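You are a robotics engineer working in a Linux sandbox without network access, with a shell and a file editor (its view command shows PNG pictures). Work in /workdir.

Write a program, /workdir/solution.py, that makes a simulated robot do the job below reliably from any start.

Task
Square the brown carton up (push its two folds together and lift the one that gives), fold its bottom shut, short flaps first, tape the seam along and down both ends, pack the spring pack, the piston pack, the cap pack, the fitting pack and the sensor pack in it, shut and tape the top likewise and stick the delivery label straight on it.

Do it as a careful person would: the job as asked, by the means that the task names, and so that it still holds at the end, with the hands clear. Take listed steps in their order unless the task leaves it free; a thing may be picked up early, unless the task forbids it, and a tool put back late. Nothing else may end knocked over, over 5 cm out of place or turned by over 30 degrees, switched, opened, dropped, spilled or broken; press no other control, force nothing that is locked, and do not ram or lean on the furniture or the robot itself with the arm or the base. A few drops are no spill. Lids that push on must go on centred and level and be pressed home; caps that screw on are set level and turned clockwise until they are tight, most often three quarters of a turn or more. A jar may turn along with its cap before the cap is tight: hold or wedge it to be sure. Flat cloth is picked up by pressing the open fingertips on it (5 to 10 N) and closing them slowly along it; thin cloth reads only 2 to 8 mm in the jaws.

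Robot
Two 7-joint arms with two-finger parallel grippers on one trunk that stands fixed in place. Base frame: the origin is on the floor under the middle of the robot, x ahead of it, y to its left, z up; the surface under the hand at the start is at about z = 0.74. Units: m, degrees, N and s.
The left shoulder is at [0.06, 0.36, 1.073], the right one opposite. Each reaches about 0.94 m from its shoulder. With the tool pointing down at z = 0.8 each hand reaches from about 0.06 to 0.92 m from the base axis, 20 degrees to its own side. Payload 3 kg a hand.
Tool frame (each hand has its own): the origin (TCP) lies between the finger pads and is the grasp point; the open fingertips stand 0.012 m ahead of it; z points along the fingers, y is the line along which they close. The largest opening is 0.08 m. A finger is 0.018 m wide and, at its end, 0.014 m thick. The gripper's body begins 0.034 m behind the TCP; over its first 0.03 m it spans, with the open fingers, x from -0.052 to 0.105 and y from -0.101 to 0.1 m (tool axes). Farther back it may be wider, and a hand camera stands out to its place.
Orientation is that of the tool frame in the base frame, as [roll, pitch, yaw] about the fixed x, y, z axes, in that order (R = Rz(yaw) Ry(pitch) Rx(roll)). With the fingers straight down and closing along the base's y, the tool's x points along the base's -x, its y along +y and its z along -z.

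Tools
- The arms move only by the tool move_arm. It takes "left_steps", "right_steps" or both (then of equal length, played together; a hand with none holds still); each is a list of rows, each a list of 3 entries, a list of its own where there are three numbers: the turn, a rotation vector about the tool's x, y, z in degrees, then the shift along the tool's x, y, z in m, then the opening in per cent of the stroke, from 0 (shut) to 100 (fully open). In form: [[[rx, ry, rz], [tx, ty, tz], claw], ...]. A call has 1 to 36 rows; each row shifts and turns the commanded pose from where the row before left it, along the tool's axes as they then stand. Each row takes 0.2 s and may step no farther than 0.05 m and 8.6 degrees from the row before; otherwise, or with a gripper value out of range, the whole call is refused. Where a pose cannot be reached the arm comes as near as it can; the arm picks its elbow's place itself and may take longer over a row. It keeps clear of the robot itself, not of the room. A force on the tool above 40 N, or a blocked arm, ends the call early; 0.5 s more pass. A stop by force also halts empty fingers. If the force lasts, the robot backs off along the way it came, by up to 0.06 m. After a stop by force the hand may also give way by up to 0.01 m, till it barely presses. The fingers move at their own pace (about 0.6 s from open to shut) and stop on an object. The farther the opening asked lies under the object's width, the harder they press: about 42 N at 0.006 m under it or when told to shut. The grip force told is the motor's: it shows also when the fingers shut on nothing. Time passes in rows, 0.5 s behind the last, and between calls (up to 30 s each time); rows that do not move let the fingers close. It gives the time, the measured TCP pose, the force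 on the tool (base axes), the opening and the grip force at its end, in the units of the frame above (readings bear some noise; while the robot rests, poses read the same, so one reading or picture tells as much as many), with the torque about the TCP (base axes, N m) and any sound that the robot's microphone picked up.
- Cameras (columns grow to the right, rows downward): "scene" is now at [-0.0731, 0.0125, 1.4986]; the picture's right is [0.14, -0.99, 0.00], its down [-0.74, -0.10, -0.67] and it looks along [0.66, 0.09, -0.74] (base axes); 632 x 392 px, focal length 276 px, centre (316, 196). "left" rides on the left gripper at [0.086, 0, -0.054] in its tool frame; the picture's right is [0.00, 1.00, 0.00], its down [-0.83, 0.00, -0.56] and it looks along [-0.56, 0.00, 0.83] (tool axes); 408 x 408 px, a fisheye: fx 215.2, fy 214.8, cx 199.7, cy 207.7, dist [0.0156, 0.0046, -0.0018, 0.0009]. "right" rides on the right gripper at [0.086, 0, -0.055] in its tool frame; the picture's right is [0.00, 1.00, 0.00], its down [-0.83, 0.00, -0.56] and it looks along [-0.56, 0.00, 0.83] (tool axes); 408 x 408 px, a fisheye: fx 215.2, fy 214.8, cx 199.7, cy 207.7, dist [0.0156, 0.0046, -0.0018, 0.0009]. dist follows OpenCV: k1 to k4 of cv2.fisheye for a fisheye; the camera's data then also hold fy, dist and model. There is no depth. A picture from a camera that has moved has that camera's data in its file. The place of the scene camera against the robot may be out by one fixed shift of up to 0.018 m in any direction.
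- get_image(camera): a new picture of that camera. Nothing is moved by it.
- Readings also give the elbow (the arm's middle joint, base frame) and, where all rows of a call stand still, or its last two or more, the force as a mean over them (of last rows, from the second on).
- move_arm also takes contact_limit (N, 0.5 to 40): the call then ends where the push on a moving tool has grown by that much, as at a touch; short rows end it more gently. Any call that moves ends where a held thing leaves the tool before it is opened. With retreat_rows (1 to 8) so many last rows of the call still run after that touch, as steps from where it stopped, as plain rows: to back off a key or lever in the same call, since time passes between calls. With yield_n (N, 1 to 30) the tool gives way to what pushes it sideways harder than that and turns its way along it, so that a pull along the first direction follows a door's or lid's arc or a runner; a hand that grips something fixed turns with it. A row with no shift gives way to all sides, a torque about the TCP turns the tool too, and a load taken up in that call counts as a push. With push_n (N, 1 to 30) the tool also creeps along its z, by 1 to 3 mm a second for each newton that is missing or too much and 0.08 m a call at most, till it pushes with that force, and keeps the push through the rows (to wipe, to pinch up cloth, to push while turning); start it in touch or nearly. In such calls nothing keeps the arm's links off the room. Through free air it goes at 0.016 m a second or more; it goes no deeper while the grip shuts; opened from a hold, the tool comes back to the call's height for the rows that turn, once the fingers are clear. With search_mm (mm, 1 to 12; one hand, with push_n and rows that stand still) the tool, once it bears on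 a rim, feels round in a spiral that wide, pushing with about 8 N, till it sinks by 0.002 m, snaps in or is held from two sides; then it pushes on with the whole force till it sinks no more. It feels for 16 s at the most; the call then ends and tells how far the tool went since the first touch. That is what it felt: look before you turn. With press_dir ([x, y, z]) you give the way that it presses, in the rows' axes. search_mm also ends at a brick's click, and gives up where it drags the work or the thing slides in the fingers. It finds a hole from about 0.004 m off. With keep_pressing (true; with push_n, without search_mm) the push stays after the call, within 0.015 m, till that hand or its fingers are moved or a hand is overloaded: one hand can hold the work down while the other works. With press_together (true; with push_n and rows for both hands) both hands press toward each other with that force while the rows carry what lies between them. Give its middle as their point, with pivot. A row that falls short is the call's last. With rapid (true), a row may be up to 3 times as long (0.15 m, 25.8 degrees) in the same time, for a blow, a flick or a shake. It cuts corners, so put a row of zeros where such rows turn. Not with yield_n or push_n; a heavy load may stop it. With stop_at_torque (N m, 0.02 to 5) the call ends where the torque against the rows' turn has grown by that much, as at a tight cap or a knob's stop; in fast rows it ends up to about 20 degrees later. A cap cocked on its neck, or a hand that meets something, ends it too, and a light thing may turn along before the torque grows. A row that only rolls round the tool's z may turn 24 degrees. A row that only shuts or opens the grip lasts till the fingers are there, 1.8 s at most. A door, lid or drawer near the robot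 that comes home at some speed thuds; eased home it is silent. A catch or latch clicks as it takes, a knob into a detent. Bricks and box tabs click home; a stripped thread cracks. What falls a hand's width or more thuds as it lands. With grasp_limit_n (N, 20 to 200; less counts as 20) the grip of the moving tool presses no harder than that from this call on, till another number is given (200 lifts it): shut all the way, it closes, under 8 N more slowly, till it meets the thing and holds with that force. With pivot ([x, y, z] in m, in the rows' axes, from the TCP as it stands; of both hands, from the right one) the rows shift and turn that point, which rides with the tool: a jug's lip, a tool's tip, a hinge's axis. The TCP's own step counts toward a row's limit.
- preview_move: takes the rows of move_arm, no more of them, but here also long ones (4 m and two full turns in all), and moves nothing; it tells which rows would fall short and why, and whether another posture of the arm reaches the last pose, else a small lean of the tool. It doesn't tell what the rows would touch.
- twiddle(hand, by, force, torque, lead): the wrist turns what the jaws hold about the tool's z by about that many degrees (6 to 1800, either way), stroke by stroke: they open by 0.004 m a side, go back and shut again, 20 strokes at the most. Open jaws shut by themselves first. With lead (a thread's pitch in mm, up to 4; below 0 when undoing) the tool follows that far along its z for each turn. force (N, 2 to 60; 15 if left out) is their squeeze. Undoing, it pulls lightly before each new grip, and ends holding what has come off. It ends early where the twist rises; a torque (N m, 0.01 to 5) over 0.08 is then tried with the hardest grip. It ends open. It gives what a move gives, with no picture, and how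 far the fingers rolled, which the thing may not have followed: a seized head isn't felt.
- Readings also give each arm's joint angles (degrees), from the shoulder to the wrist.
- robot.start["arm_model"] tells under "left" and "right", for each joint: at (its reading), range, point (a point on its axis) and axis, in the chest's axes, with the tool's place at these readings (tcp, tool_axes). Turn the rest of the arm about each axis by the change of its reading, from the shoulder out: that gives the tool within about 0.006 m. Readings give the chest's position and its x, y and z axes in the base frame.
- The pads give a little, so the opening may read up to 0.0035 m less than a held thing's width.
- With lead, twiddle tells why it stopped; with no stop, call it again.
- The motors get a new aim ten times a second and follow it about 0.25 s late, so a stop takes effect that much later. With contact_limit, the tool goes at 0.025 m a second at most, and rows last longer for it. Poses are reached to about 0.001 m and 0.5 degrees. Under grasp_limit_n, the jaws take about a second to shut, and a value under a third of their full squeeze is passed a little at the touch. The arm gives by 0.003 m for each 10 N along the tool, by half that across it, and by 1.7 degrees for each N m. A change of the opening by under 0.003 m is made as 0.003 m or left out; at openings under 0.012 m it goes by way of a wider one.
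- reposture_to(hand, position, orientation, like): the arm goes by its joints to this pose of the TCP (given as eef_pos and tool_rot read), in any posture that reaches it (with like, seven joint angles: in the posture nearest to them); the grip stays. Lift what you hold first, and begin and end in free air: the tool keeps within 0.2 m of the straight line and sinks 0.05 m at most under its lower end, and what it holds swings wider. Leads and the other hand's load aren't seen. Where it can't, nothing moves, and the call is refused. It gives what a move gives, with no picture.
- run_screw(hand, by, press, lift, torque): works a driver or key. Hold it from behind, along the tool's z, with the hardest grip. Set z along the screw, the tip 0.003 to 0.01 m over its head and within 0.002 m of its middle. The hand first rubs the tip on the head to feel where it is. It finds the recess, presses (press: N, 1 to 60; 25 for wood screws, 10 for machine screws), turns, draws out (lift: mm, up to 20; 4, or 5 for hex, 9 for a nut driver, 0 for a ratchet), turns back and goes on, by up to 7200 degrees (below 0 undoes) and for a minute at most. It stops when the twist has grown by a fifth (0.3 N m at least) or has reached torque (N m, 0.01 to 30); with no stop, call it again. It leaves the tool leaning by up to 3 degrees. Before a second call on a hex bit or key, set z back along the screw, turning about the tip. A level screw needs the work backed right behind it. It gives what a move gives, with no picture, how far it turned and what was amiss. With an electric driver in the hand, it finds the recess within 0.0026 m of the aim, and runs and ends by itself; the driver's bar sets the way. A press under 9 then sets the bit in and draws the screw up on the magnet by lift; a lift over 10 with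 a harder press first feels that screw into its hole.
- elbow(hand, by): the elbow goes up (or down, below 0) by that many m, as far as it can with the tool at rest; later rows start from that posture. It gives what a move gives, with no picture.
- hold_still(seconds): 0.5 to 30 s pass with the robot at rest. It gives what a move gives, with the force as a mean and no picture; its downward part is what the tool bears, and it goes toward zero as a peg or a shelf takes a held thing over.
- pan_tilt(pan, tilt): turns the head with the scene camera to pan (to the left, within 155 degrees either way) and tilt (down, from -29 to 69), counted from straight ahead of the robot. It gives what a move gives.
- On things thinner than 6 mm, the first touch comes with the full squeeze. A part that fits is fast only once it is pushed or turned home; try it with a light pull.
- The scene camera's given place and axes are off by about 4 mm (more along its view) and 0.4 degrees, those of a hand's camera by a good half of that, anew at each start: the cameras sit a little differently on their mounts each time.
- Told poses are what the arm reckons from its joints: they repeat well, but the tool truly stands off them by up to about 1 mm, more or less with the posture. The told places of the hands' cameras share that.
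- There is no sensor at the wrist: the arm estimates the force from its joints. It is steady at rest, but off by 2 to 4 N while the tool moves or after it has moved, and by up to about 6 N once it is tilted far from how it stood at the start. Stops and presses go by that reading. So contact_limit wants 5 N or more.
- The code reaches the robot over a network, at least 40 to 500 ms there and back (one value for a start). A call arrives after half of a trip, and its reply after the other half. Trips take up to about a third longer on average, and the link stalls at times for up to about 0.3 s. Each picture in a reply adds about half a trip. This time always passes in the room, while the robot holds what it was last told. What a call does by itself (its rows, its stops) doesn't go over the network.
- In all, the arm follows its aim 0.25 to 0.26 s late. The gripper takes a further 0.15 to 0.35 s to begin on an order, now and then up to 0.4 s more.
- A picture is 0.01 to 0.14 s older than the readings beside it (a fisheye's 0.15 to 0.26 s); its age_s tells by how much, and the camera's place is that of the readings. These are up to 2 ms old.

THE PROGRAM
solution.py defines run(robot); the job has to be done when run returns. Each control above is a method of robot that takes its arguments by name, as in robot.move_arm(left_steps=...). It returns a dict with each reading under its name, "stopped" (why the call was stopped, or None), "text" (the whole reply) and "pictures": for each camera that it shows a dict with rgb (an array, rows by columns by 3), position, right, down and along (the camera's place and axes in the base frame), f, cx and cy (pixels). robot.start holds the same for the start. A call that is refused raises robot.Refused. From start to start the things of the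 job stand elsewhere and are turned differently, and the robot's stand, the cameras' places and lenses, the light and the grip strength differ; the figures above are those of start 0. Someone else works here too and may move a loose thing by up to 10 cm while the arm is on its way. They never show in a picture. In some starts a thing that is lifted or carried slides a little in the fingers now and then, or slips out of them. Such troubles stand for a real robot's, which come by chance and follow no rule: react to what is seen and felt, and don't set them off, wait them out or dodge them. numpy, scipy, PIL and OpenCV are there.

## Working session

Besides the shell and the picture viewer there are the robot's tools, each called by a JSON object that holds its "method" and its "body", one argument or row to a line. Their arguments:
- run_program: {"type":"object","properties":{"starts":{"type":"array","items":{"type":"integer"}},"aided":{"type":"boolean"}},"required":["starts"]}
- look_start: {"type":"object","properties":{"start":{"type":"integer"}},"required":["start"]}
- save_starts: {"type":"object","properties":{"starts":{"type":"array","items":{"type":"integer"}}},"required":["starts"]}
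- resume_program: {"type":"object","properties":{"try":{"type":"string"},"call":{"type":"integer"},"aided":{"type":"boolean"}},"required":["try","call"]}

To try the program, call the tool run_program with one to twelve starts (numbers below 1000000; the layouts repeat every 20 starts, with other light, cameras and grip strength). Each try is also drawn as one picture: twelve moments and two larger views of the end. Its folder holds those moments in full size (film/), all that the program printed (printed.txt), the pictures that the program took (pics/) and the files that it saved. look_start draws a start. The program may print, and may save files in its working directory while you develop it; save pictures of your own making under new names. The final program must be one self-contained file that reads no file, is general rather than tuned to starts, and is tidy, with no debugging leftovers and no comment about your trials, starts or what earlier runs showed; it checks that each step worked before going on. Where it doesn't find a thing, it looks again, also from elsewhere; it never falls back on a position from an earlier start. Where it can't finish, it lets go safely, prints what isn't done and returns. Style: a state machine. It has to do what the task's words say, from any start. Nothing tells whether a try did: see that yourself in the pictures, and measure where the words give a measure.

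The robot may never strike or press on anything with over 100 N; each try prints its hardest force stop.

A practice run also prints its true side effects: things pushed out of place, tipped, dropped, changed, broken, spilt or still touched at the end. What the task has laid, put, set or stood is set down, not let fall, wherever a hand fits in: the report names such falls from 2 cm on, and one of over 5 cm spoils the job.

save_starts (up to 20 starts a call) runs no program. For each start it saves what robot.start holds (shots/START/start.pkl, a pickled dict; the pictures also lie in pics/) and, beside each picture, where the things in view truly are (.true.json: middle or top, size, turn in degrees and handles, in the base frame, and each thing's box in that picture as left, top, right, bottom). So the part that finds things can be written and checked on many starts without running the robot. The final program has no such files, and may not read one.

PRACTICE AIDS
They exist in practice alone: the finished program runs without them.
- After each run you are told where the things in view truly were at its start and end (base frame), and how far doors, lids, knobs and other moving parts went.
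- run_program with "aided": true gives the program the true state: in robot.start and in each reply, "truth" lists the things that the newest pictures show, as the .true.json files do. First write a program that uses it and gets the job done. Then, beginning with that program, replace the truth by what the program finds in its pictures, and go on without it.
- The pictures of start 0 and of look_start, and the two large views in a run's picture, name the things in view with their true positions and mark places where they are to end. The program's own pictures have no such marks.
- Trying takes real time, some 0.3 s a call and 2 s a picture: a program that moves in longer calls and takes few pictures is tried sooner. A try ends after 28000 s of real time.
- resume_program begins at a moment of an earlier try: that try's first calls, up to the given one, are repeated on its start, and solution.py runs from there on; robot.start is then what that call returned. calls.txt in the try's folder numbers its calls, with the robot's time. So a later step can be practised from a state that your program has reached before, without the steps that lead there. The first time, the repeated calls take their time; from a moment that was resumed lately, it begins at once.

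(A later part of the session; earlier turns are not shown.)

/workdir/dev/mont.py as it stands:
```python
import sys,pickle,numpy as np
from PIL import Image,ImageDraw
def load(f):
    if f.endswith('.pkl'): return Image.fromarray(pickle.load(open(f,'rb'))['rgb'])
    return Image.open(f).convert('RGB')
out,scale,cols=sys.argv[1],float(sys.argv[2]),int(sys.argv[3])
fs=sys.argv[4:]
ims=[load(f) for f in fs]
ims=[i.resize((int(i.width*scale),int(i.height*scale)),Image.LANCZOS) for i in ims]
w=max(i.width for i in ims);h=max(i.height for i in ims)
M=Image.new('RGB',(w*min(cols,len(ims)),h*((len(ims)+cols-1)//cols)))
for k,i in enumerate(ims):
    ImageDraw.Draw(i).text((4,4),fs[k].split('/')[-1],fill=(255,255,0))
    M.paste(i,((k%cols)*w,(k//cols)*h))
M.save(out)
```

```bash
cd /workdir; cat src/30_arms.py; cat dev/overlay.py; cat build
```

```text
# ------------------------------------------------------------------ motion

TWIST_MIDDLE = {"left": -45, "right": 45}


def swing_twist(hand, axes):
    """Splits an orientation into the lean of the fingers and the wrist's turn within its range."""
    axis = np.cross(-Z, axes[:, 2])
    size = np.linalg.norm(axis)
    swing = axis / max(size, 1e-9) * math.degrees(math.atan2(size, -axes[2, 2]))
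    camera = turn(swing, -1) @ axes[:, 0]
    twist = math.degrees(math.atan2(-camera[1], -camera[0]))
    return np.append(swing, TWIST_MIDDLE[hand] + wrap(twist - TWIST_MIDDLE[hand]))


def between(hand, first, last, count):
    """Even steps from one pose to another that never wind the wrist past its range."""
    places = np.linspace(first.at, last.at, count + 1)[1:]
    angles = np.linspace(swing_twist(hand, first.axes), swing_twist(hand, last.axes), count + 1)[1:]
    opening = first.opening if last.opening is None else last.opening
    return [Pose(at, turn(a[:3], 1) @ turn(Z, a[3]) @ DOWN, opening) for at, a in zip(places, angles)]


def steps_needed(hand, first, last, step):
    change = swing_twist(hand, last.axes) - swing_twist(hand, first.axes)
    turning = np.linalg.norm(change[:3]) + abs(change[3])
    return max(1, math.ceil(np.linalg.norm(last.at - first.at) / step), math.ceil(turning / 8.4))


def row(first, last):
    """The row of move_arm that leads from one pose to the next."""
    return [Rotation.from_matrix(first.axes.T @ last.axes).as_rotvec(degrees=True).tolist(),
            ((last.at - first.at) @ first.axes).tolist(), float(np.clip(100 * last.opening / OPEN, 0, 100))]


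def deviation(first, last):
    turned = Rotation.from_matrix(first.axes.T @ last.axes).magnitude()
    return np.linalg.norm(first.at - last.at), math.degrees(turned)


class Trouble(Exception):
    """A step did not go as it should."""


class Arms:
    """Leads the hands through poses and keeps track of where they were last told to be."""

    def __init__(self, robot):
        self.robot, self.reading = robot, robot.start
        self.aims = {hand: self.pose(hand) for hand in HANDS}
        self.easy_posture = {hand: self.reading[f"{hand}_joint angles"] for hand in HANDS}
        self.casts = {}
        self.lost_hold, self.short = False, []  # a load fell; the hands whose joints held them back
        self.heard = ""                     # during the last move

    def pose(self, hand):
        axes = Rotation.from_euler("xyz", self.reading[f"{hand}_tool_rot"], degrees=True).as_matrix()
        return Pose(vec(*self.reading[f"{hand}_eef_pos"]), axes, self.reading[f"{hand}_opening"])

    def force(self, hand):
        return vec(*self.reading[f"{hand}_ft_force"])

    def opening(self, hand):
        return self.reading[f"{hand}_opening"]

    def resync(self, hand):
        self.aims[hand] = self.pose(hand).opened(self.aims[hand].opening)

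    def move(self, ways, step=0.045, **options):
        """Plays equally long lists of poses, given by hand. True if a contact limit ended it."""
        hands, stations = list(ways), list(zip(*ways.values()))
        self.heard = ""
        while stations:
            steps = [tuple(self.aims[hand] for hand in hands)]
            for station in stations:
                legs = list(zip(hands, steps[-1], station))
                count = max(steps_needed(*leg, step * 1.01) for leg in legs)
                steps += zip(*(between(*leg, count) for leg in legs))
            if self.play(dict(zip(hands, zip(*steps[:37]))), options):
                return True
            stations = steps[37:]
        return False

    def lead(self, hand, *poses, **options):
        return self.move({hand: poses}, **options)

    def lead_both(self, way, **options):
        """Plays the poses that a function gives for the left (1) and the right (-1) side."""
        return self.move({hand: way(SIDE[hand]) for hand in HANDS}, **options)

    def play(self, ways, options):
        rows = {f"{hand}_steps": [row(*leg) for leg in zip(way, way[1:])] for hand, way in ways.items()}
        self.aims.update({hand: way[-1] for hand, way in ways.items()})
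        self.reading = self.robot.move_arm(**rows, **options)
        self.heard += self.reading.get("heard", "")
        stop = self.reading["stopped"]
        self.lost_hold = "left the tool" in (stop or "")
        self.short = [hand for hand in ways if any(f"{hand} hand out of reach" in key for key in self.reading)]
        misses = {hand: deviation(self.aims[hand], self.pose(hand)) for hand in HANDS}
        for hand, (shift, turned) in misses.items():
            if stop or hand in self.short or shift > 0.007 + 0.0004 * np.linalg.norm(self.force(hand)) or turned > 5:
                self.resync(hand)
        if stop and ("contact_limit" not in options or self.lost_hold):
            raise Trouble(stop)
        if not stop and any(misses[hand][0] > 0.02 or misses[hand][1] > 8 for hand in ways):
            raise Trouble("a hand did not get to its pose")
        return bool(stop)

    def bear_down(self, hand, depth, give):
        """Lowers a hand by that depth, or till what it bears on makes the arm give by so much."""
        while True:
            lag = self.pose(hand).at[2] - self.aims[hand].at[2]
            step = min(depth, give - lag, 0.004)
            if step < 0.001:
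                break
            self.lead(hand, *[self.aims[hand].shifted(-step * Z)] * 3)
            depth -= step
        if lag < 0.0015:
            raise Trouble("the hand found nothing to bear down on")

    def wait(self, seconds):
        self.reading = self.robot.hold_still(seconds=seconds)

    def jaws(self, hands, opening, force=200):
        """Opens or shuts the jaws and waits till they are there or hold something."""
        for _ in range(3):
            self.move({hand: [self.aims[hand].opened(opening)] * 3 for hand in hands}, grasp_limit_n=force)
            if all(abs(self.opening(hand) - opening) < 0.002 and opening > 0
                   or self.reading[f"{hand}_gripper_force"] > 12 for hand in hands):
                return

    def grip(self, hands, size, tolerance, force=200):
        self.jaws(hands, 0.0, force)
        if any(abs(self.opening(hand) - size) > tolerance for hand in hands):
            raise Trouble("the jaws did not close on what they were to hold")

    def reposture(self, hand, like, height=0.0):
        """Moves the joints till they stand most like the given ones; the hand only rises, if under the height."""
        x, y, z = self.reading[f"{hand}_eef_pos"]
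        try:
            self.reading = self.robot.reposture_to(hand=hand, position=[x, y, max(z, height)],
                                                   orientation=self.reading[f"{hand}_tool_rot"], like=list(like))
        except self.robot.Refused:
            self.reading = self.robot.elbow(hand=hand, by=0.15)
        self.resync(hand)

    def ease(self, hand):
        """Brings an arm whose joints have drifted back to a plain, elbow-up posture."""
        joints = self.reading[f"{hand}_joint angles"]
        if abs(joints[2]) > 50 or abs(joints[4]) > 100 or joints[5] < 5:
            self.reposture(hand, self.easy_posture[hand])

    def swing_out(self):
        """Swings the right elbow out, so that the left hand has room under that forearm."""
        joints = self.reading["right_joint angles"]
        self.reposture("right", (joints[0] + joints[2] - 60, 45, 65, joints[3], -35, joints[5], joints[6] + 20))

    def look(self, *hands):
        """A view from each of the hands, in which the other hand is masked as well."""
        self.move({hand: [self.aims[hand]] for hand in hands})
        views = []
        for hand in hands:
            self.resync(hand)
            view = View(self.robot.get_image(camera=hand)["pictures"][hand], self.pose(hand))
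            view.hide(hand_faces(self.pose(HANDS[1 - HANDS.index(hand)]), HAND_PARTS))
            if hand not in self.casts:
                self.casts[hand] = view.table_cast()
            views.append(view.balance(self.casts[hand]))
        return views




# ======================================================= development overlay
import base64, builtins, pickle, sys, time, traceback
np.set_printoptions(linewidth=250, suppress=True, precision=4)
_log = open('log.txt', 'w', buffering=1)
_st = dict(n=0, t0=time.time(), job=None, tr={})
def log(*a): builtins.print(*a, file=_log)
def print(*a):
    log('!!!!', *a); builtins.print(f"[{_st['n']}]", ' '.join(map(str, a))[:150])
def _plain(o):
    if isinstance(o, tuple) and hasattr(o, '_fields'): return ('@', type(o).__name__, [_plain(x) for x in o])
    if isinstance(o, (tuple, list)): return type(o)(_plain(x) for x in o)
    if type(o) is dict: return {k: _plain(v) for k, v in o.items()}
    return o
def _rich(o):
    if isinstance(o, tuple) and len(o) == 3 and isinstance(o[0], str) and o[0] == '@': return globals()[o[1]](*[_rich(x) for x in o[2]])
    if isinstance(o, (tuple, list)): return type(o)(_rich(x) for x in o)
    if type(o) is dict: return {k: _rich(v) for k, v in o.items()}
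    return o
def _f(v, k=1, d=0): return '(' + ','.join('%.*f' % (d, x * k) for x in v) + ')'
def _truth(r):
    out = []
    for t in r.get('truth') or []:
        n = t['name'].replace('brown carton', 'C').replace(' flap', '').replace(' pack', '').replace('bottom', 'B').replace('top', 'T').replace(' ', '_')
        if 'now' in t: v, s = vec(t['now']) / 1.5, '%.0f' % t['now']
        else: v, s = vec(*[x * 700 for x in t.get('centre', (0, 0, 0))], t.get('yaw') or 0, t.get('tilt') or 0), _f(t.get('centre', ()), 1000) + 'y%.0f' % (t.get('yaw') or 0) + ('t%.0f' % t['tilt'] if t.get('tilt') else '')
        if n not in _st['tr'] or abs(v - _st['tr'][n]).max() > 1:
            _st['tr'][n] = v; out.append(n + '=' + s)
    return ' '.join(out)
_KNOWN = None
class Proxy:
    def __init__(s, robot): s._r = robot; s.start = robot.start; s.Refused = robot.Refused
    def __getattr__(s, name):
        def call(**kw):
            fr = [f for f in traceback.extract_stack() if f.name not in ('call', '<lambda>', '<genexpr>', 'move', 'play', 'lead', 'lead_both', 'run', '_run', 'state', 'wrapped') and 'solution' in f.filename]
            where = '>'.join(f.name for f in fr[1:]) + ':%d' % fr[0].lineno if fr else ''
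            _st['n'] += 1
            try: r = getattr(s._r, name)(**kw)
            except s.Refused as e: log(_st['n'], name, where, 'REFUSED', e); raise
            line = '%d %.0fs %s %s' % (_st['n'], r.get('time_s', -1), '' if name == 'move_arm' else name + ' ' + kw.get('camera', ''), where)
            job = _st['job']
            for h in HANDS:
                if h + '_steps' in kw or kw.get('hand') == h:
                    p = Pose(vec(*r[h + '_eef_pos']), Rotation.from_euler('xyz', r[h + '_tool_rot'], degrees=True).as_matrix())
                    d = deviation(job.arms.aims[h], p); q = vec(*r[h + '_joint angles'])
                    m = np.minimum(q - vec(-164, -99, -164, 6, -164, -33, -209), vec(164, 99, 164, 174, 164, 179, 119) - q)
                    line += ' %s%s' % (h[0].upper(), _f(p.at, 1000))
                    if np.linalg.norm(r[h + '_ft_force']) > 3.5: line += 'F' + _f(r[h + '_ft_force'])
                    if d[0] > .002 or d[1] > 1.5: line += ' miss%.0f/%.0f' % (d[0] * 1000, d[1])
                    if r[h + '_gripper_force'] > 5: line += ' o%.1f/%.0fN' % (r[h + '_opening'] * 1000, r[h + '_gripper_force'])
                    if m.min() < 6 or d[0] > .012: line += ' q' + _f(q)
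            if r.get('stopped'): line += ' STOP ' + r['stopped'][:110]
            extra = {k: v for k, v in r.items() if k not in s.start and k not in ('truth', 'pictures') and not any(w in k for w in ('mean', 'allow a turn', 'taken', 'stops so far', 'stopped in'))}
            if extra: line += ' ' + str(extra)[:220]
            log(line, _truth(r))
            return r
        return call
def _draw(tag, views, faces):
    ims = []
    for view in views[-4:]:
        im = cv2.resize(np.clip(view.picture['rgb'] * 1.25 * (0.6 + 0.4 * view.free[..., None]), 0, 255).astype(np.uint8), None, fx=1.5, fy=1.5, interpolation=cv2.INTER_CUBIC)
        for f in faces:
            for o in view.project(np.concatenate([f[:, :, None], edge_points(f, 6)], 2)).reshape(len(f), -1, 2):
                cv2.polylines(im, [np.round((o * 1.5 + .25) * 16).astype(np.int32)], True, (0, 255, 255), 1, cv2.LINE_AA, 4)
        ims.append(im[:560])
    cv2.imwrite('f%03d_%s.jpg' % (_st['n'], tag), np.hstack(ims)[..., ::-1])
def _wrap(owner, name, after):
    get, put = (owner.get, owner.__setitem__) if isinstance(owner, dict) else (lambda n: getattr(owner, n), lambda n, v: setattr(owner, n, v))
    inner = get(name)
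    def wrapped(*a, **k):
        r = inner(*a, **k); after(r, *a, **k); return r
    put(name, wrapped)
def _sp(s): return 'None' if s is None else '(%.0f,%.0f)y%.1f' % (s.x * 1000, s.y * 1000, s.yaw)
G = globals()
_wrap(G, 'find_carton', lambda r, views, faces, *a: (log('   SEE carton', _sp(r[0]), _f(r[1], 1, 1), 'q%.2f' % r[2]), _draw('carton', views, [faces(r[0], *r[1])])))
_wrap(G, 'find_pack', lambda r, views, ways, *a: (log('   SEE', ways[0].name, _sp(r and r.spot), r and r.height), len(views) == 1 and _draw('pack_' + ways[0].name[:3], views, [r.block().faces()] if r else [])))
_wrap(G, 'find_gun', lambda r, views, *a: (log('   SEE gun', _sp(r[0]), r[1]), _st['n'] > 20 and _draw('gun', views[-2:], [gun_faces(*r)] if r[0] else [])))
_wrap(G, 'find_label', lambda r, views, *a: (log('   SEE label', _sp(r)), len(views) == 1 and _draw('label', views, [label_block(r, FEEDER[2]).faces()] if r else [])))
_wrap(G, 'find_label_on', lambda r, views, g, h: (log('   SEE stuck label', _sp(r), 'goal', _sp(g)), _draw('stuck', views, [label_block(r, h).faces()] if r else [])))
_wrap(G, 'tape_cover', lambda r, views, *a: (log('   SEE tape', _f(r, 1, 2)), _draw('tape', views, [])))
_wrap(Scene, 'survey', lambda r, s, views: (log('   SURVEY', r, _sp(s.leaflet), *[_sp(x) for x in (s.opening, s.work, s.taping)]), s.gun and s.label and _draw('survey', views, [p.block().faces() for p in s.packs.values() if p.spot] + [s.carton[1], gun_faces(s.gun), label_block(s.label, FEEDER[2]).faces()])))
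def _keep(views, arms, *hands):
    for h, v in zip(hands, views):
        pic = dict(v.picture, rgb=cv2.imencode('.png', v.picture['rgb'])[1])
        pickle.dump((pic, _plain([arms.pose(h), arms.pose(HANDS[1 - HANDS.index(h)])]), arms.casts[h]), open('v%03d%s.pkl' % (_st['n'], h[0]), 'wb'))
_wrap(Arms, 'look', _keep)
class Halt(BaseException): pass
def shot(name):
    r = _st['job'].arms.robot.get_image(camera='scene')
    cv2.imwrite('f%03d_%s.jpg' % (_st['n'], name), cv2.resize(r['pictures']['scene']['rgb'], None, fx=2, fy=2, interpolation=cv2.INTER_CUBIC)[..., ::-1])
def _state(name):
    inner = getattr(Job, name)
    def state(job):
        log('==== %s (call %d, real %.0f s)' % (name, _st['n'], time.time() - _st['t0']))
        if HALT and HALT(name, job): raise Halt
        d = dict(state=name, n=_st['n'], job={k: v for k, v in vars(job).items() if k not in ('arms', 'scene')}, scene=vars(job.scene),
                 arms={k: v for k, v in vars(job.arms).items() if k not in ('robot', 'reading')})
        pickle.dump(_plain(d), open('snap%03d.pkl' % _st['n'], 'wb'))
        try: return inner(job)
        except Trouble:
            shot('trouble'); _st['troubles'] = _st.get('troubles', 0) + 1
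            if _st['troubles'] > MAX_TROUBLE: print('HALT', sys.exc_info()[1]); raise Halt
            raise
    state.__name__ = name
    setattr(Job, name, state)
for _n in STATES: _state(_n)
def run(robot):
    job = _st['job'] = Job(Proxy(robot)); first = job.survey
    if RESUME:
        d = pickle.loads(base64.b64decode(RESUME)); d0 = d['job']['box']; d = _rich(d)
        vars(job).update(d['job']); vars(job.scene).update(d['scene']); vars(job.arms).update(d['arms'])
        job.packed = job.packed or []; job.box = job.box and len(d0[2]) == 6 and job.box._replace(far=job.box.near) or job.box
        job.entries.clear(); first = getattr(job, FIRST or d['state']); _st['n'] = d['n']
    try: job.run(first)
    except Halt: print('halted')
    except Exception: print(traceback.format_exc()[-150:]); log(traceback.format_exc())
    print('real %.0f s' % (time.time() - _st['t0']))
#!/usr/bin/env python3
"""./build final | ./build [resume=RUN:CALL] [halt=EXPR] [trouble=N] [extra=FILE]"""
import sys,glob,base64,re
src='\n\n'.join(open(f).read().strip('\n')+'\n' for f in sorted(glob.glob('/workdir/src/*.py')))
if 'final' not in sys.argv:
    o=dict(a.split('=',1) for a in sys.argv[1:]); res=''
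    if 'resume' in o:
        r,c=o['resume'].split(':'); d,=glob.glob(f'/workdir/runs/{r}*'); res=base64.b64encode(open(f'{d}/snap{int(c):03d}.pkl','rb').read()).decode()
    states=sorted(set(re.findall(r'(?:return|else) self\.(\w+)(?= if|\n)',src[src.index('class Job'):]))&set(re.findall(r'    def (\w+)\(self\):',src))|{'survey'})
    src+=f"\n\nSTATES={states}\nMAX_TROUBLE={o.get('trouble',3)}\nHALT={'lambda name,job: '+o['halt'] if 'halt' in o else None}\nRESUME='{res}'\nFIRST={o.get('state')!r}\n"+open('/workdir/dev/overlay.py').read()
    if 'extra' in o: src+=open(o['extra']).read()
    print(states)
compile(src,'solution.py','exec'); open('/workdir/solution.py','w').write(src)
```

```bash
cd /workdir; ./lg 075_start63 250 335 | cut -c1-220
```

```text
# /workdir/runs/075_start63
 SEE spring pack (659,128)y166.7 0.032
251 576s pick:2092 L(659,129,798)
252 578s pick:2092 L(659,128,769)
253 580s grip>jaws:2092 L(659,129,769) o44.0/25N
254 581s pick:2092 L(659,128,788) o44.0/25N spring=(660,127,776)y-14
255 589s go>travel:2095 L(617,-79,969) o44.0/25N spring=(618,-81,956)y-144t9
256 592s go>travel:2095 L(606,-131,877) o44.0/24N q(29,49,9,76,25,61,113) spring=(602,-133,865)y-93t19
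257 594s :2096 L(607,-131,844) o44.0/25N spring=(602,-133,832)y-92t19
258 597s :2097 L(596,-131,787) o44.0/25N q(28,62,10,67,27,66,113) spring=(589,-132,776)y-92t28
259 598s jaws:2099 L(595,-131,787) q(28,62,10,67,27,66,113) spring=(586,-131,763)y-94
260 601s :2101 L(606,-131,940) miss2/0 q(29,44,9,75,25,66,116)
261 603s go_both>travel:2103 L(638,-89,992) miss3/1 R(500,-500,1100)
 SEE spring pack None None
==== pack (call 263, real 1216 s)
264 611s go_both>travel:2092 L(601,350,897) miss2/0 R(500,-500,1100)
 SEE piston pack (603,351)y92.9 0.03
267 614s pick:2092 L(603,351,796)
268 616s pick:2092 L(603,351,767)
269 618s grip>jaws:2092 L(603,351,767) o49.6/24N
270 619s pick:2092 L(603,351,787) STOP row 2 (left hand): the held thing left the tool
!!!! Trouble in state pack: row 2 (left hand): the held thing left the tool
272 621s release>jaws:1545 L(603,351,787)
273 623s release:1545 L(603,339,814) R(500,-500,1100)
274 627s go>travel:1545 L(501,260,1101)
275 628s go>travel:1545 R(500,-500,1100)
276 630s go>travel:1545 L(501,260,1100)
==== pack (call 276, real 1252 s)
277 634s go_both>travel:2081 L(640,-90,990) q(20,33,18,90,12,47,115) R(500,-501,1100)
 SEE spring pack (585,-142)y176.0 0.032
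 SEE piston pack None None
280 639s find_lost_packs>look_round:2083 L(570,120,1100) R(569,-280,1100)
 SEE piston pack (602,352)y92.7 0.03
284 647s go_both>travel:2092 L(603,352,897) R(501,-500,1100)
 SEE piston pack (604,351)y92.2 0.03
287 650s pick:2092 L(604,351,798)
288 652s pick:2092 L(605,351,767)
289 654s grip>jaws:2092 L(605,351,768) o49.6/25N piston=(605,350,755)y92
290 655s pick:2092 L(604,351,787) o49.6/25N piston=(605,350,775)y92
291 663s go>travel:2095 L(596,-140,873) o49.6/25N q(35,54,1,66,34,74,114) piston=(590,-139,862)y-93t28
292 664s :2096 L(596,-140,862) o49.6/25N q(35,55,1,66,34,73,114) piston=(590,-139,851)y-92t28
293 667s :2097 L(596,-139,817) o49.6/25N piston=(590,-139,806)y-92t28
294 668s jaws:2099 L(596,-139,817) piston=(580,-138,794)y-93
295 670s :2101 L(597,-139,938) q(34,49,1,66,33,78,118)
296 672s go_both>travel:2103 L(640,-90,989) R(501,-500,1100)
 SEE spring pack None None
 SEE piston pack (578,-137)y87.4 0.03
==== pack (call 298, real 1325 s)
299 678s go_both>travel:2092 L(700,255,910) miss2/0 R(501,-499,1100)
 SEE cap pack (699,255)y88.4 0.042
302 680s pick:2092 L(700,254,809)
303 682s pick:2092 L(699,255,779)
304 684s grip>jaws:2092 L(699,255,779) o44.8/25N cap=(699,253,761)y88
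305 685s pick:2092 L(699,255,799) o44.8/25N cap=(699,253,781)y88
306 690s go>travel:2095 L(655,-134,887) miss2/0 o44.8/24N cap=(655,-135,869)y88
307 691s :2096 L(655,-133,840) o44.8/25N cap=(654,-135,822)y88
308 695s :2097 L(656,-133,786) o44.8/25N piston=(573,-140,794)y-87 cap=(656,-135,767)y88
309 697s jaws:2099 L(656,-133,786) cap=(655,-135,765)y88
310 699s :2101 L(655,-133,940)
311 701s go_both>travel:2103 L(642,-90,991) R(502,-499,1100)
 SEE spring pack None None
 SEE piston pack (570,-139)y93.7 0.03
 SEE cap pack (653,-133)y87.9 0.042
==== pack (call 313, real 1376 s)
314 706s go_both>travel:2092 L(616,246,897) R(502,-500,1100)
 SEE fitting pack (614,245)y85.2 0.03
317 708s pick:2092 L(614,246,797)
318 710s pick:2092 L(614,245,767)
319 712s grip>jaws:2092 L(614,245,767) o41.8/25N fitting=(614,244,755)y-95
320 713s pick:2092 L(615,245,787) o41.8/25N fitting=(615,244,775)y-95
321 717s go>travel:2095 L(654,-133,873) o41.8/25N fitting=(654,-135,861)y-92
322 718s :2096 L(654,-133,860) o41.8/25N fitting=(653,-135,847)y-92
323 720s :2097 L(654,-133,814) o41.8/24N fitting=(653,-134,802)y-92
324 722s jaws:2099 L(654,-133,814) fitting=(653,-134,800)y-92
325 724s :2101 L(653,-133,939)
326 726s go_both>travel:2103 L(640,-91,989) R(501,-500,1100)
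 SEE fitting pack (650,-133)y88.5 0.03
==== pack (call 328, real 1418 s)
!!!! Trouble in state pack: there is no room in the box for the sensor pack
330 729s release:1545 L(640,-79,1017) R(502,-500,1100)
331 733s go>travel:1545 L(500,261,1101)
332 734s go>travel:1545 R(502,-500,1100)
333 736s go>travel:1545 L(500,261,1101)
==== pack (call 333, real 1431 s)
!!!! Trouble in state pack: there is no room in the box for the sensor pack
335 737s release:1545 L(500,261,1101) R(502,-500,1100)
```

```bash
cd /workdir; grep -n "==== pack" runs/075_start59/log.txt | head; ./lg 075_start59 228 290 | cut -c1-200 | grep -v "go_both>travel\|pick:"
```

```text
291:==== pack (call 236, real 1079 s)
309:==== pack (call 251, real 1128 s)
328:==== pack (call 266, real 1174 s)
348:==== pack (call 281, real 1219 s)
355:==== pack (call 286, real 1230 s)
362:==== pack (call 291, real 1238 s)
369:==== pack (call 296, real 1244 s)
376:==== pack (call 301, real 1251 s)
383:==== pack (call 306, real 1259 s)
390:==== pack (call 311, real 1265 s)
# /workdir/runs/075_start59
228 515s bend:1807 L(615,-38,923)F(2,4,-3) miss2/0 o3.4/28N R(546,-322,921)F(-2,-8,-1) miss2/1 o3.4/28N C=(585,-262,869)y179t90 C_back_T=-88 C_front_T=-87
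229 518s bend:1810 L(613,-59,889)F(-0,2,3) miss2/1 o3.1/28N R(546,-302,888)F(-2,-8,5) o3.1/28N C=(584,-263,792)y179t90 C_back_T=-42 C_front_T=-42
230 520s jaws:1812 L(613,-58,889) miss2/1 R(546,-302,888)F(-1,-4,2)
231 521s :1814 L(614,-20,932) R(546,-342,930)F(-2,-2,-2)
==== inspect (call 231, real 1067 s)
233 527s reposture_to ease>reposture:1820 L(493,-76,1140)
 SEE carton (579,-181)y-1.2 (92.7,-44.2,-42.0,0.8,3.5) q0.97
==== pack (call 236, real 1079 s)
 SEE spring pack (500,70)y1.4 0.032
242 538s grip>jaws:2092 L(500,70,768) o43.9/28N
244 544s go>travel:2095 L(548,-192,876) o43.9/27N spring=(544,-192,865)y-91t19
245 545s :2096 L(547,-192,842) o43.9/28N spring=(543,-192,831)y-91t20
246 548s :2097 L(537,-192,786) o43.9/28N spring=(531,-192,775)y-91t28
247 550s jaws:2099 L(537,-192,786) spring=(528,-191,763)y-90
248 552s :2101 L(547,-192,940) q(49,42,-9,78,39,65,116)
 SEE spring pack (526,-196)y89.9 0.032
==== pack (call 251, real 1128 s)
 SEE piston pack (513,187)y43.9 0.03
257 564s grip>jaws:2092 L(512,186,766) o49.7/28N
259 570s go>travel:2095 L(589,-194,873) o49.7/28N piston=(590,-192,862)y-91
260 571s :2096 L(589,-194,823) miss2/0 o49.7/28N piston=(589,-192,811)y-91
261 573s :2097 L(592,-193,790) miss43/18 o49.7/28N q(50,56,-7,79,39,35,105) STOP row 2 (left hand): touchi C=(579,-262,792)y178t90 spring=(525,-189,763)y-91 piston=(593,-192,779)y-91
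262 575s jaws:2099 L(593,-194,791) piston=(592,-192,760)y-91t4
263 577s :2101 L(590,-193,941)
 SEE spring pack (523,-195)y87.8 0.032
 SEE piston pack (589,-194)y88.0 0.03
==== pack (call 266, real 1174 s)
 SEE cap pack (619,248)y64.3 0.042
272 590s grip>jaws:2092 L(619,249,779) o44.6/28N
274 595s go>travel:2095 L(587,-193,885) o44.6/28N cap=(587,-192,867)y-92
275 596s :2096 L(587,-193,865) o44.6/27N cap=(588,-193,847)y-92
276 598s :2097 L(587,-193,819) o44.6/28N cap=(588,-192,801)y-92
277 600s jaws:2099 L(587,-193,819) cap=(586,-192,796)y-92t4
278 602s :2101 L(587,-193,940)
 SEE spring pack (523,-194)y90.5 0.032
 SEE piston pack None None
 SEE cap pack (583,-194)y88.2 0.042
==== pack (call 281, real 1219 s)
!!!! Trouble in state pack: there is no room in the box for the fitting pack
283 606s release:1545 L(579,-139,1018) R(500,-500,1100)
284 610s go>travel:1545 L(498,260,1100)
285 611s go>travel:1545 R(500,-500,1100)
286 612s go>travel:1545 L(498,260,1099)
==== pack (call 286, real 1230 s)
!!!! Trouble in state pack: there is no room in the box for the fitting pack
288 614s release:1545 L(498,260,1099) R(500,-500,1100)
289 615s go>travel:1545 L(498,260,1099)
290 616s go>travel:1545 R(500,-500,1100)
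```

```bash
cd /workdir; grep -n "def find_packed" -A32 src/10_vision.py; cat dev/vl.py; cat /tmp/t1.py; ls runs/075_start59/film | head -20
```

```text
335:def find_packed(view, ways, box, others):
336-    """Likewise for a pack in the box, among others whose labels are as white as it may be."""
337-    view = copy.copy(view)
338-    for other in others * (ways[0].colour == WHITE):
339-        view.hide(other.block().faces(), 0)
340-    inside = (abs(box.local(ground(0))[..., :2]) < vec(LENGTH, WIDTH) / 2).all(-1)
341-    pack = find_pack([view], ways, inside)
342-    return pack if pack and (abs(box.local(pack.spot.point())[:2]) < vec(LENGTH, WIDTH) / 2).all() else None
343-
344-
345-def tape_cover(views, box, upright):
346-    """How much of the far end, the seam and the near end the views show to be taped."""
347-    top, end = HINGE[upright] + CARD, LENGTH / 2 + CARD
348-    stretches = (((end, top - 0.04), (end, top - 0.02), box.along), ((0.102, top), (-0.11, top), Z),
349-                 ((-end, top - 0.012), (-end, top - 0.04), -box.along))
350-    shares = []
351-    for first, last, normal in stretches:
352-        points = np.array([[box.point(along, left, height) for left in (-0.008, 0, 0.008)]
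353-                           for along, height in np.linspace(first, last, 20)])
354-        taped = [sample(view.tape() * view.free, view.project(points)) > 0.4
355-                 for view in views if (view.eye - points.mean((0, 1))) @ normal > 0]
356-        shares.append(np.mean(np.any(taped, 0)))
357-    return shares
358-
359-
360-def find_carton(views, faces, guess, shapes, spread):
361-    """Fits the carton's spot and some angles, of which the first set is the likeliest.
362-
363-    Returns the spot, the angles and the fit's quality.
364-    """
365-    card = layers(views, View.card)
366-
367-    def model(x, y, yaw, *angles):
import sys,glob,pickle,time
for f in ('00_base','10_vision','20_poses','30_arms','40_scene','50_job'): exec(compile(open(f'/workdir/src/{f}.py').read(),f,'exec'))
np.set_printoptions(linewidth=250,suppress=True,precision=3)
def _rich(o):
    if isinstance(o, tuple) and len(o) == 3 and isinstance(o[0], str) and o[0] == '@': return globals()[o[1]](*[_rich(x) for x in o[2]])
    if isinstance(o, (tuple, list)): return type(o)(_rich(x) for x in o)
    if type(o) is dict: return {k: _rich(v) for k, v in o.items()}
    return o
def load(run,*calls):
    out=[]
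    for c in calls:
        for f in sorted(glob.glob(f'/workdir/runs/{run}/v{c:03d}?.pkl')):
            pic,poses,cast=pickle.load(open(f,'rb')); me,other=_rich(poses)
            v=View(dict(pic,rgb=cv2.imdecode(pic['rgb'],1)),me); v.hide(hand_faces(other,HAND_PARTS)); out.append(v.balance(cast))
    return out
def snap(run,c): return _rich(pickle.load(open(f'/workdir/runs/{run}/snap{c:03d}.pkl','rb')))
def draw(path,views,faces,k=1.5):
    ims=[]
    for view in views:
        im=cv2.resize(np.clip(view.picture['rgb']*1.25*(0.6+0.4*view.free[...,None]),0,255).astype(np.uint8),None,fx=k,fy=k,interpolation=cv2.INTER_CUBIC)
        for f in faces:
            for o in view.project(np.concatenate([f[:,:,None],edge_points(f,6)],2)).reshape(len(f),-1,2):
                cv2.polylines(im,[np.round((o*k+(k-1)/2)*16).astype(np.int32)],True,(0,255,255),1,cv2.LINE_AA,4)
        ims.append(im[:int(374*k)])
    cv2.imwrite(path,np.hstack(ims)[...,::-1])
def sp(s): return 'None' if s is None else '(%.0f,%.0f)y%.1f'%(s.x*1000,s.y*1000,s.yaw)
exec(open('dev/vl.py').read())
import os,re
for run in sorted(glob.glob('runs/074_*'))+sorted(glob.glob('runs/072_start43')):
    run=os.path.basename(run); print(run)
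    seen=set()
    for f in sorted(glob.glob(f'runs/{run}/snap*.pkl')):
        d=snap(run,int(f[-7:-4]))
        if d['state']!='pack': continue
        packed=d['job']['packed']; n=len(packed)
        if n in seen or n<3: continue
        seen.add(n); box=d['job']['box'].spot
        print('  ',f[-7:-4],' '.join('%s(%.0f,%.0f,f%.0f,y%.0f)'%(p.name[:3],*(box.local(p.spot.point())[:2]*1000),p.floor*1000,wrap(p.spot.yaw-box.yaw,180)) for p in packed),end=' -> ')
        if d['scene']['packs']:
            pack=next(iter(d['scene']['packs'].values())); w=packing_way(box,pack,packed); print(w and np.array(w)*1000)
        else: print()
00_0s.png
01_39s.png
02_78s.png
03_105s.png
04_144s.png
05_214s.png
06_266s.png
07_376s.png
08_479s.png
09_591s.png
10_632s.png
11_637s.png
```

```bash
cd /workdir; ls runs/075_start63/f*pack* | tail -22; python3 dev/mont.py /tmp/m.jpg 0.8 3 runs/075_start63/f263_pack_spr.jpg runs/075_start63/f279_pack_spr.jpg runs/075_start63/f313_pack_pis.jpg; sed -n 1,135p src/10_vision.py
```

```text
runs/075_start63/f011_pack_spr.jpg
runs/075_start63/f021_pack_spr.jpg
runs/075_start63/f024_pack_pis.jpg
runs/075_start63/f034_pack_pis.jpg
runs/075_start63/f037_pack_sen.jpg
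runs/075_start63/f044_pack_sen.jpg
runs/075_start63/f047_pack_sen.jpg
runs/075_start63/f057_pack_sen.jpg
runs/075_start63/f250_pack_spr.jpg
runs/075_start63/f263_pack_spr.jpg
runs/075_start63/f266_pack_pis.jpg
runs/075_start63/f279_pack_pis.jpg
runs/075_start63/f279_pack_spr.jpg
runs/075_start63/f286_pack_pis.jpg
runs/075_start63/f298_pack_pis.jpg
runs/075_start63/f298_pack_spr.jpg
runs/075_start63/f301_pack_cap.jpg
runs/075_start63/f313_pack_cap.jpg
runs/075_start63/f313_pack_pis.jpg
runs/075_start63/f313_pack_spr.jpg
runs/075_start63/f316_pack_fit.jpg
runs/075_start63/f328_pack_fit.jpg
# ------------------------------------------------------------------ vision

def ramp(values, zero, one):
    return np.clip((values - zero) / (one - zero), 0, 1).astype(np.float32)


def blur(image, sigma):
    return cv2.GaussianBlur(image.astype(np.float32), (0, 0), sigma)


def sample(image, pixels):
    pixels = pixels.astype(np.float32).reshape(len(pixels), -1, 2)
    return cv2.remap(image.astype(np.float32), pixels, None, cv2.INTER_LINEAR, borderValue=0)


def edge_points(faces, count=10):
    """Points along the edges of the faces, as faces x edges x count x 3."""
    share = ((np.arange(count) + 0.5) / count)[:, None]
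    return faces[:, :, None] * (1 - share) + np.roll(faces, -1, 1)[:, :, None] * share


class View:
    """A picture of a hand camera, with the hand's own parts masked out."""

    def __init__(self, picture, hand_pose):
        self.picture = picture
        self.eye = np.array(picture["position"])
        self.axes = np.column_stack([picture[axis] for axis in ("right", "down", "along")])
        red, green, blue = np.moveaxis(np.log(blur(picture["rgb"], 0.8) + 2), -1, 0)
        self.warm, self.green = red - blue, green - (red + blue) / 2
        self.light = (red + green + blue) / 3
        rows, columns = np.indices(red.shape)
        self.free = np.hypot(columns - picture["cx"], rows - picture["cy"]) < 1.07 * picture["f"]
        self.hide(hand_faces(hand_pose, finger_parts(hand_pose.opening) + [HAND_PARTS[0]]), 6)
        self.free[int(picture["cy"] + 0.68 * picture["f"]):] = False

    def project(self, points):
        x, y, z = np.moveaxis((points - self.eye) @ self.axes, -1, 0)
        radius = np.hypot(x, y) + 1e-9
        angle = np.arctan2(radius, z)
        bend = np.minimum(angle, 1.5) ** 2
        scale = angle * np.polyval([*self.picture["dist"][::-1], 1], bend) / radius
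        return np.stack([self.picture["cx"] + self.picture["f"] * x * scale,
                         self.picture["cy"] + self.picture["fy"] * y * scale], -1)

    def silhouette(self, faces):
        mask = np.zeros(self.warm.shape, np.uint8)
        corners = np.concatenate([faces[:, :, None], edge_points(faces, 6)], 2)
        ahead = ((faces - self.eye) @ self.axes[:, 2] > 0).any(1)
        for outline in self.project(corners).reshape(len(faces), -1, 2)[ahead]:
            cv2.fillPoly(mask, [np.round(outline * 16).astype(np.int32)], 1, shift=4)
        return mask

    def hide(self, faces, margin=2):
        self.free = self.free & (cv2.dilate(self.silhouette(faces), np.ones((2 * margin + 1,) * 2)) == 0)

    def table_cast(self):
        """The table's colour in this camera, found as the commonest one beside the card's."""
        pixels = self.project(ground(0))
        seen = sample(self.free, pixels) > 0.99
        warm, green = (sample(blur(c, 1.5), pixels)[seen] for c in (self.warm, self.green))
        guesses = np.arange(-0.4, 0.6, 0.005)
        votes = [sum(math.sqrt(np.sum(abs(warm - g - offset) < 0.025)) for offset in (0, 0, CARD_COLOUR[0]))
                 for g in guesses]
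        table = abs(warm - guesses[np.argmax(votes)]) < 0.04
        return np.median(warm[table]), np.median(green[table])

    def balance(self, cast):
        """Counts colour and lightness from the table's."""
        self.warm = self.warm - cast[0]
        self.green = self.green - cast[1]
        table = self.free & (self.table() > 0.5)
        self.light = self.light - np.median(self.light[table if table.sum() > 500 else self.free])
        return self

    def table(self):
        return ramp(np.hypot(blur(self.warm, 1), blur(self.green, 1)), 0.08, 0.02)

    def card(self):
        """How much each pixel is card; at the edges, as its share in the mix with what lies behind."""
        shade, rgb = ramp(self.warm, 0.04, 0.3), blur(self.picture["rgb"], 0.6)
        cores = [cv2.erode(core.astype(np.float32), np.ones((size, size))) for core, size in ((shade > 0.7, 3), (shade < 0.4, 7))]
        inner, outer = (blur(rgb * core[..., None], 3) / (blur(core, 3)[..., None] + 1e-6) for core in cores)
        tint = inner - outer * (inner * outer).sum(-1, keepdims=True) / ((outer ** 2).sum(-1, keepdims=True) + 1)
        share = np.clip((rgb * tint).sum(-1) / ((inner * tint).sum(-1) + 1), 0, 1)
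        at_edge = (sum(cores) == 0) & (np.minimum(blur(cores[0], 3), blur(cores[1], 3)) > 0.004)
        return np.where(at_edge, share, shade)

    def tape(self):
        return ramp(self.warm, 0.42, 0.56)

    def dark(self):
        return ramp(self.light, -0.35, -1.0) * ramp(self.warm, 0.0, -0.1)

    def bright(self):
        return ramp(self.light, -0.1, 0.3) * ramp(self.warm, 0.05, -0.05)

    def paper(self):
        return ramp(blur(self.warm, 1), -0.02, -0.06) * ramp(blur(self.warm, 1), -0.2, -0.15)

    def white(self):
        return (ramp(self.warm, -0.01, -0.12) * ramp(self.warm, -0.34, -0.24)
                * ramp(self.green, 0.12, 0.06) * ramp(self.light, -1.1, -0.8))

    def tinted(self, colour, on_card=False):
        """How much each pixel is of the colour, from 0 to 1; shaded card is itself rather warm."""
        least, full = 0.12, 0.6
        if on_card and colour[0] > 0:
            least = np.interp(self.light, [-1.0, -0.4], [0.5, 0.28])
            full = least + 0.3
        strength = math.hypot(*colour)
        along = (self.warm * colour[0] + self.green * colour[1]) / strength
        across = abs(self.warm * colour[1] - self.green * colour[0]) / strength
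        return ramp(along / strength, least, full) * ramp(across - 0.12 * along, 0.14, 0.06)

    def red(self):
        return self.tinted(RED)

    def pack(self, colour, on_card):
        """The patches of a pack's colour, with the white labels inside them filled in."""
        if colour == WHITE:
            return self.white()
        tint = self.tinted(colour, on_card)
        core = ((tint > 0.55) & self.free).astype(np.uint8)
        faint = (tint > (0.36 if colour[0] > 0 else 0.2)) & self.free     # as the thin rim round a far pack's label is
        for _ in range(0 if on_card else 15):
            core = cv2.dilate(core, np.ones((3, 3))) & faint
        filled = np.zeros_like(core)
        outlines, _ = cv2.findContours(cv2.morphologyEx(core, cv2.MORPH_CLOSE, np.ones((7, 7))),
                                       cv2.RETR_EXTERNAL, cv2.CHAIN_APPROX_SIMPLE)
        for outline in outlines:
            cv2.fillConvexPoly(filled, cv2.convexHull(outline), 1)
        return np.maximum(blur(filled, 0.8), tint * cv2.dilate(filled, np.ones((7, 7))))
```

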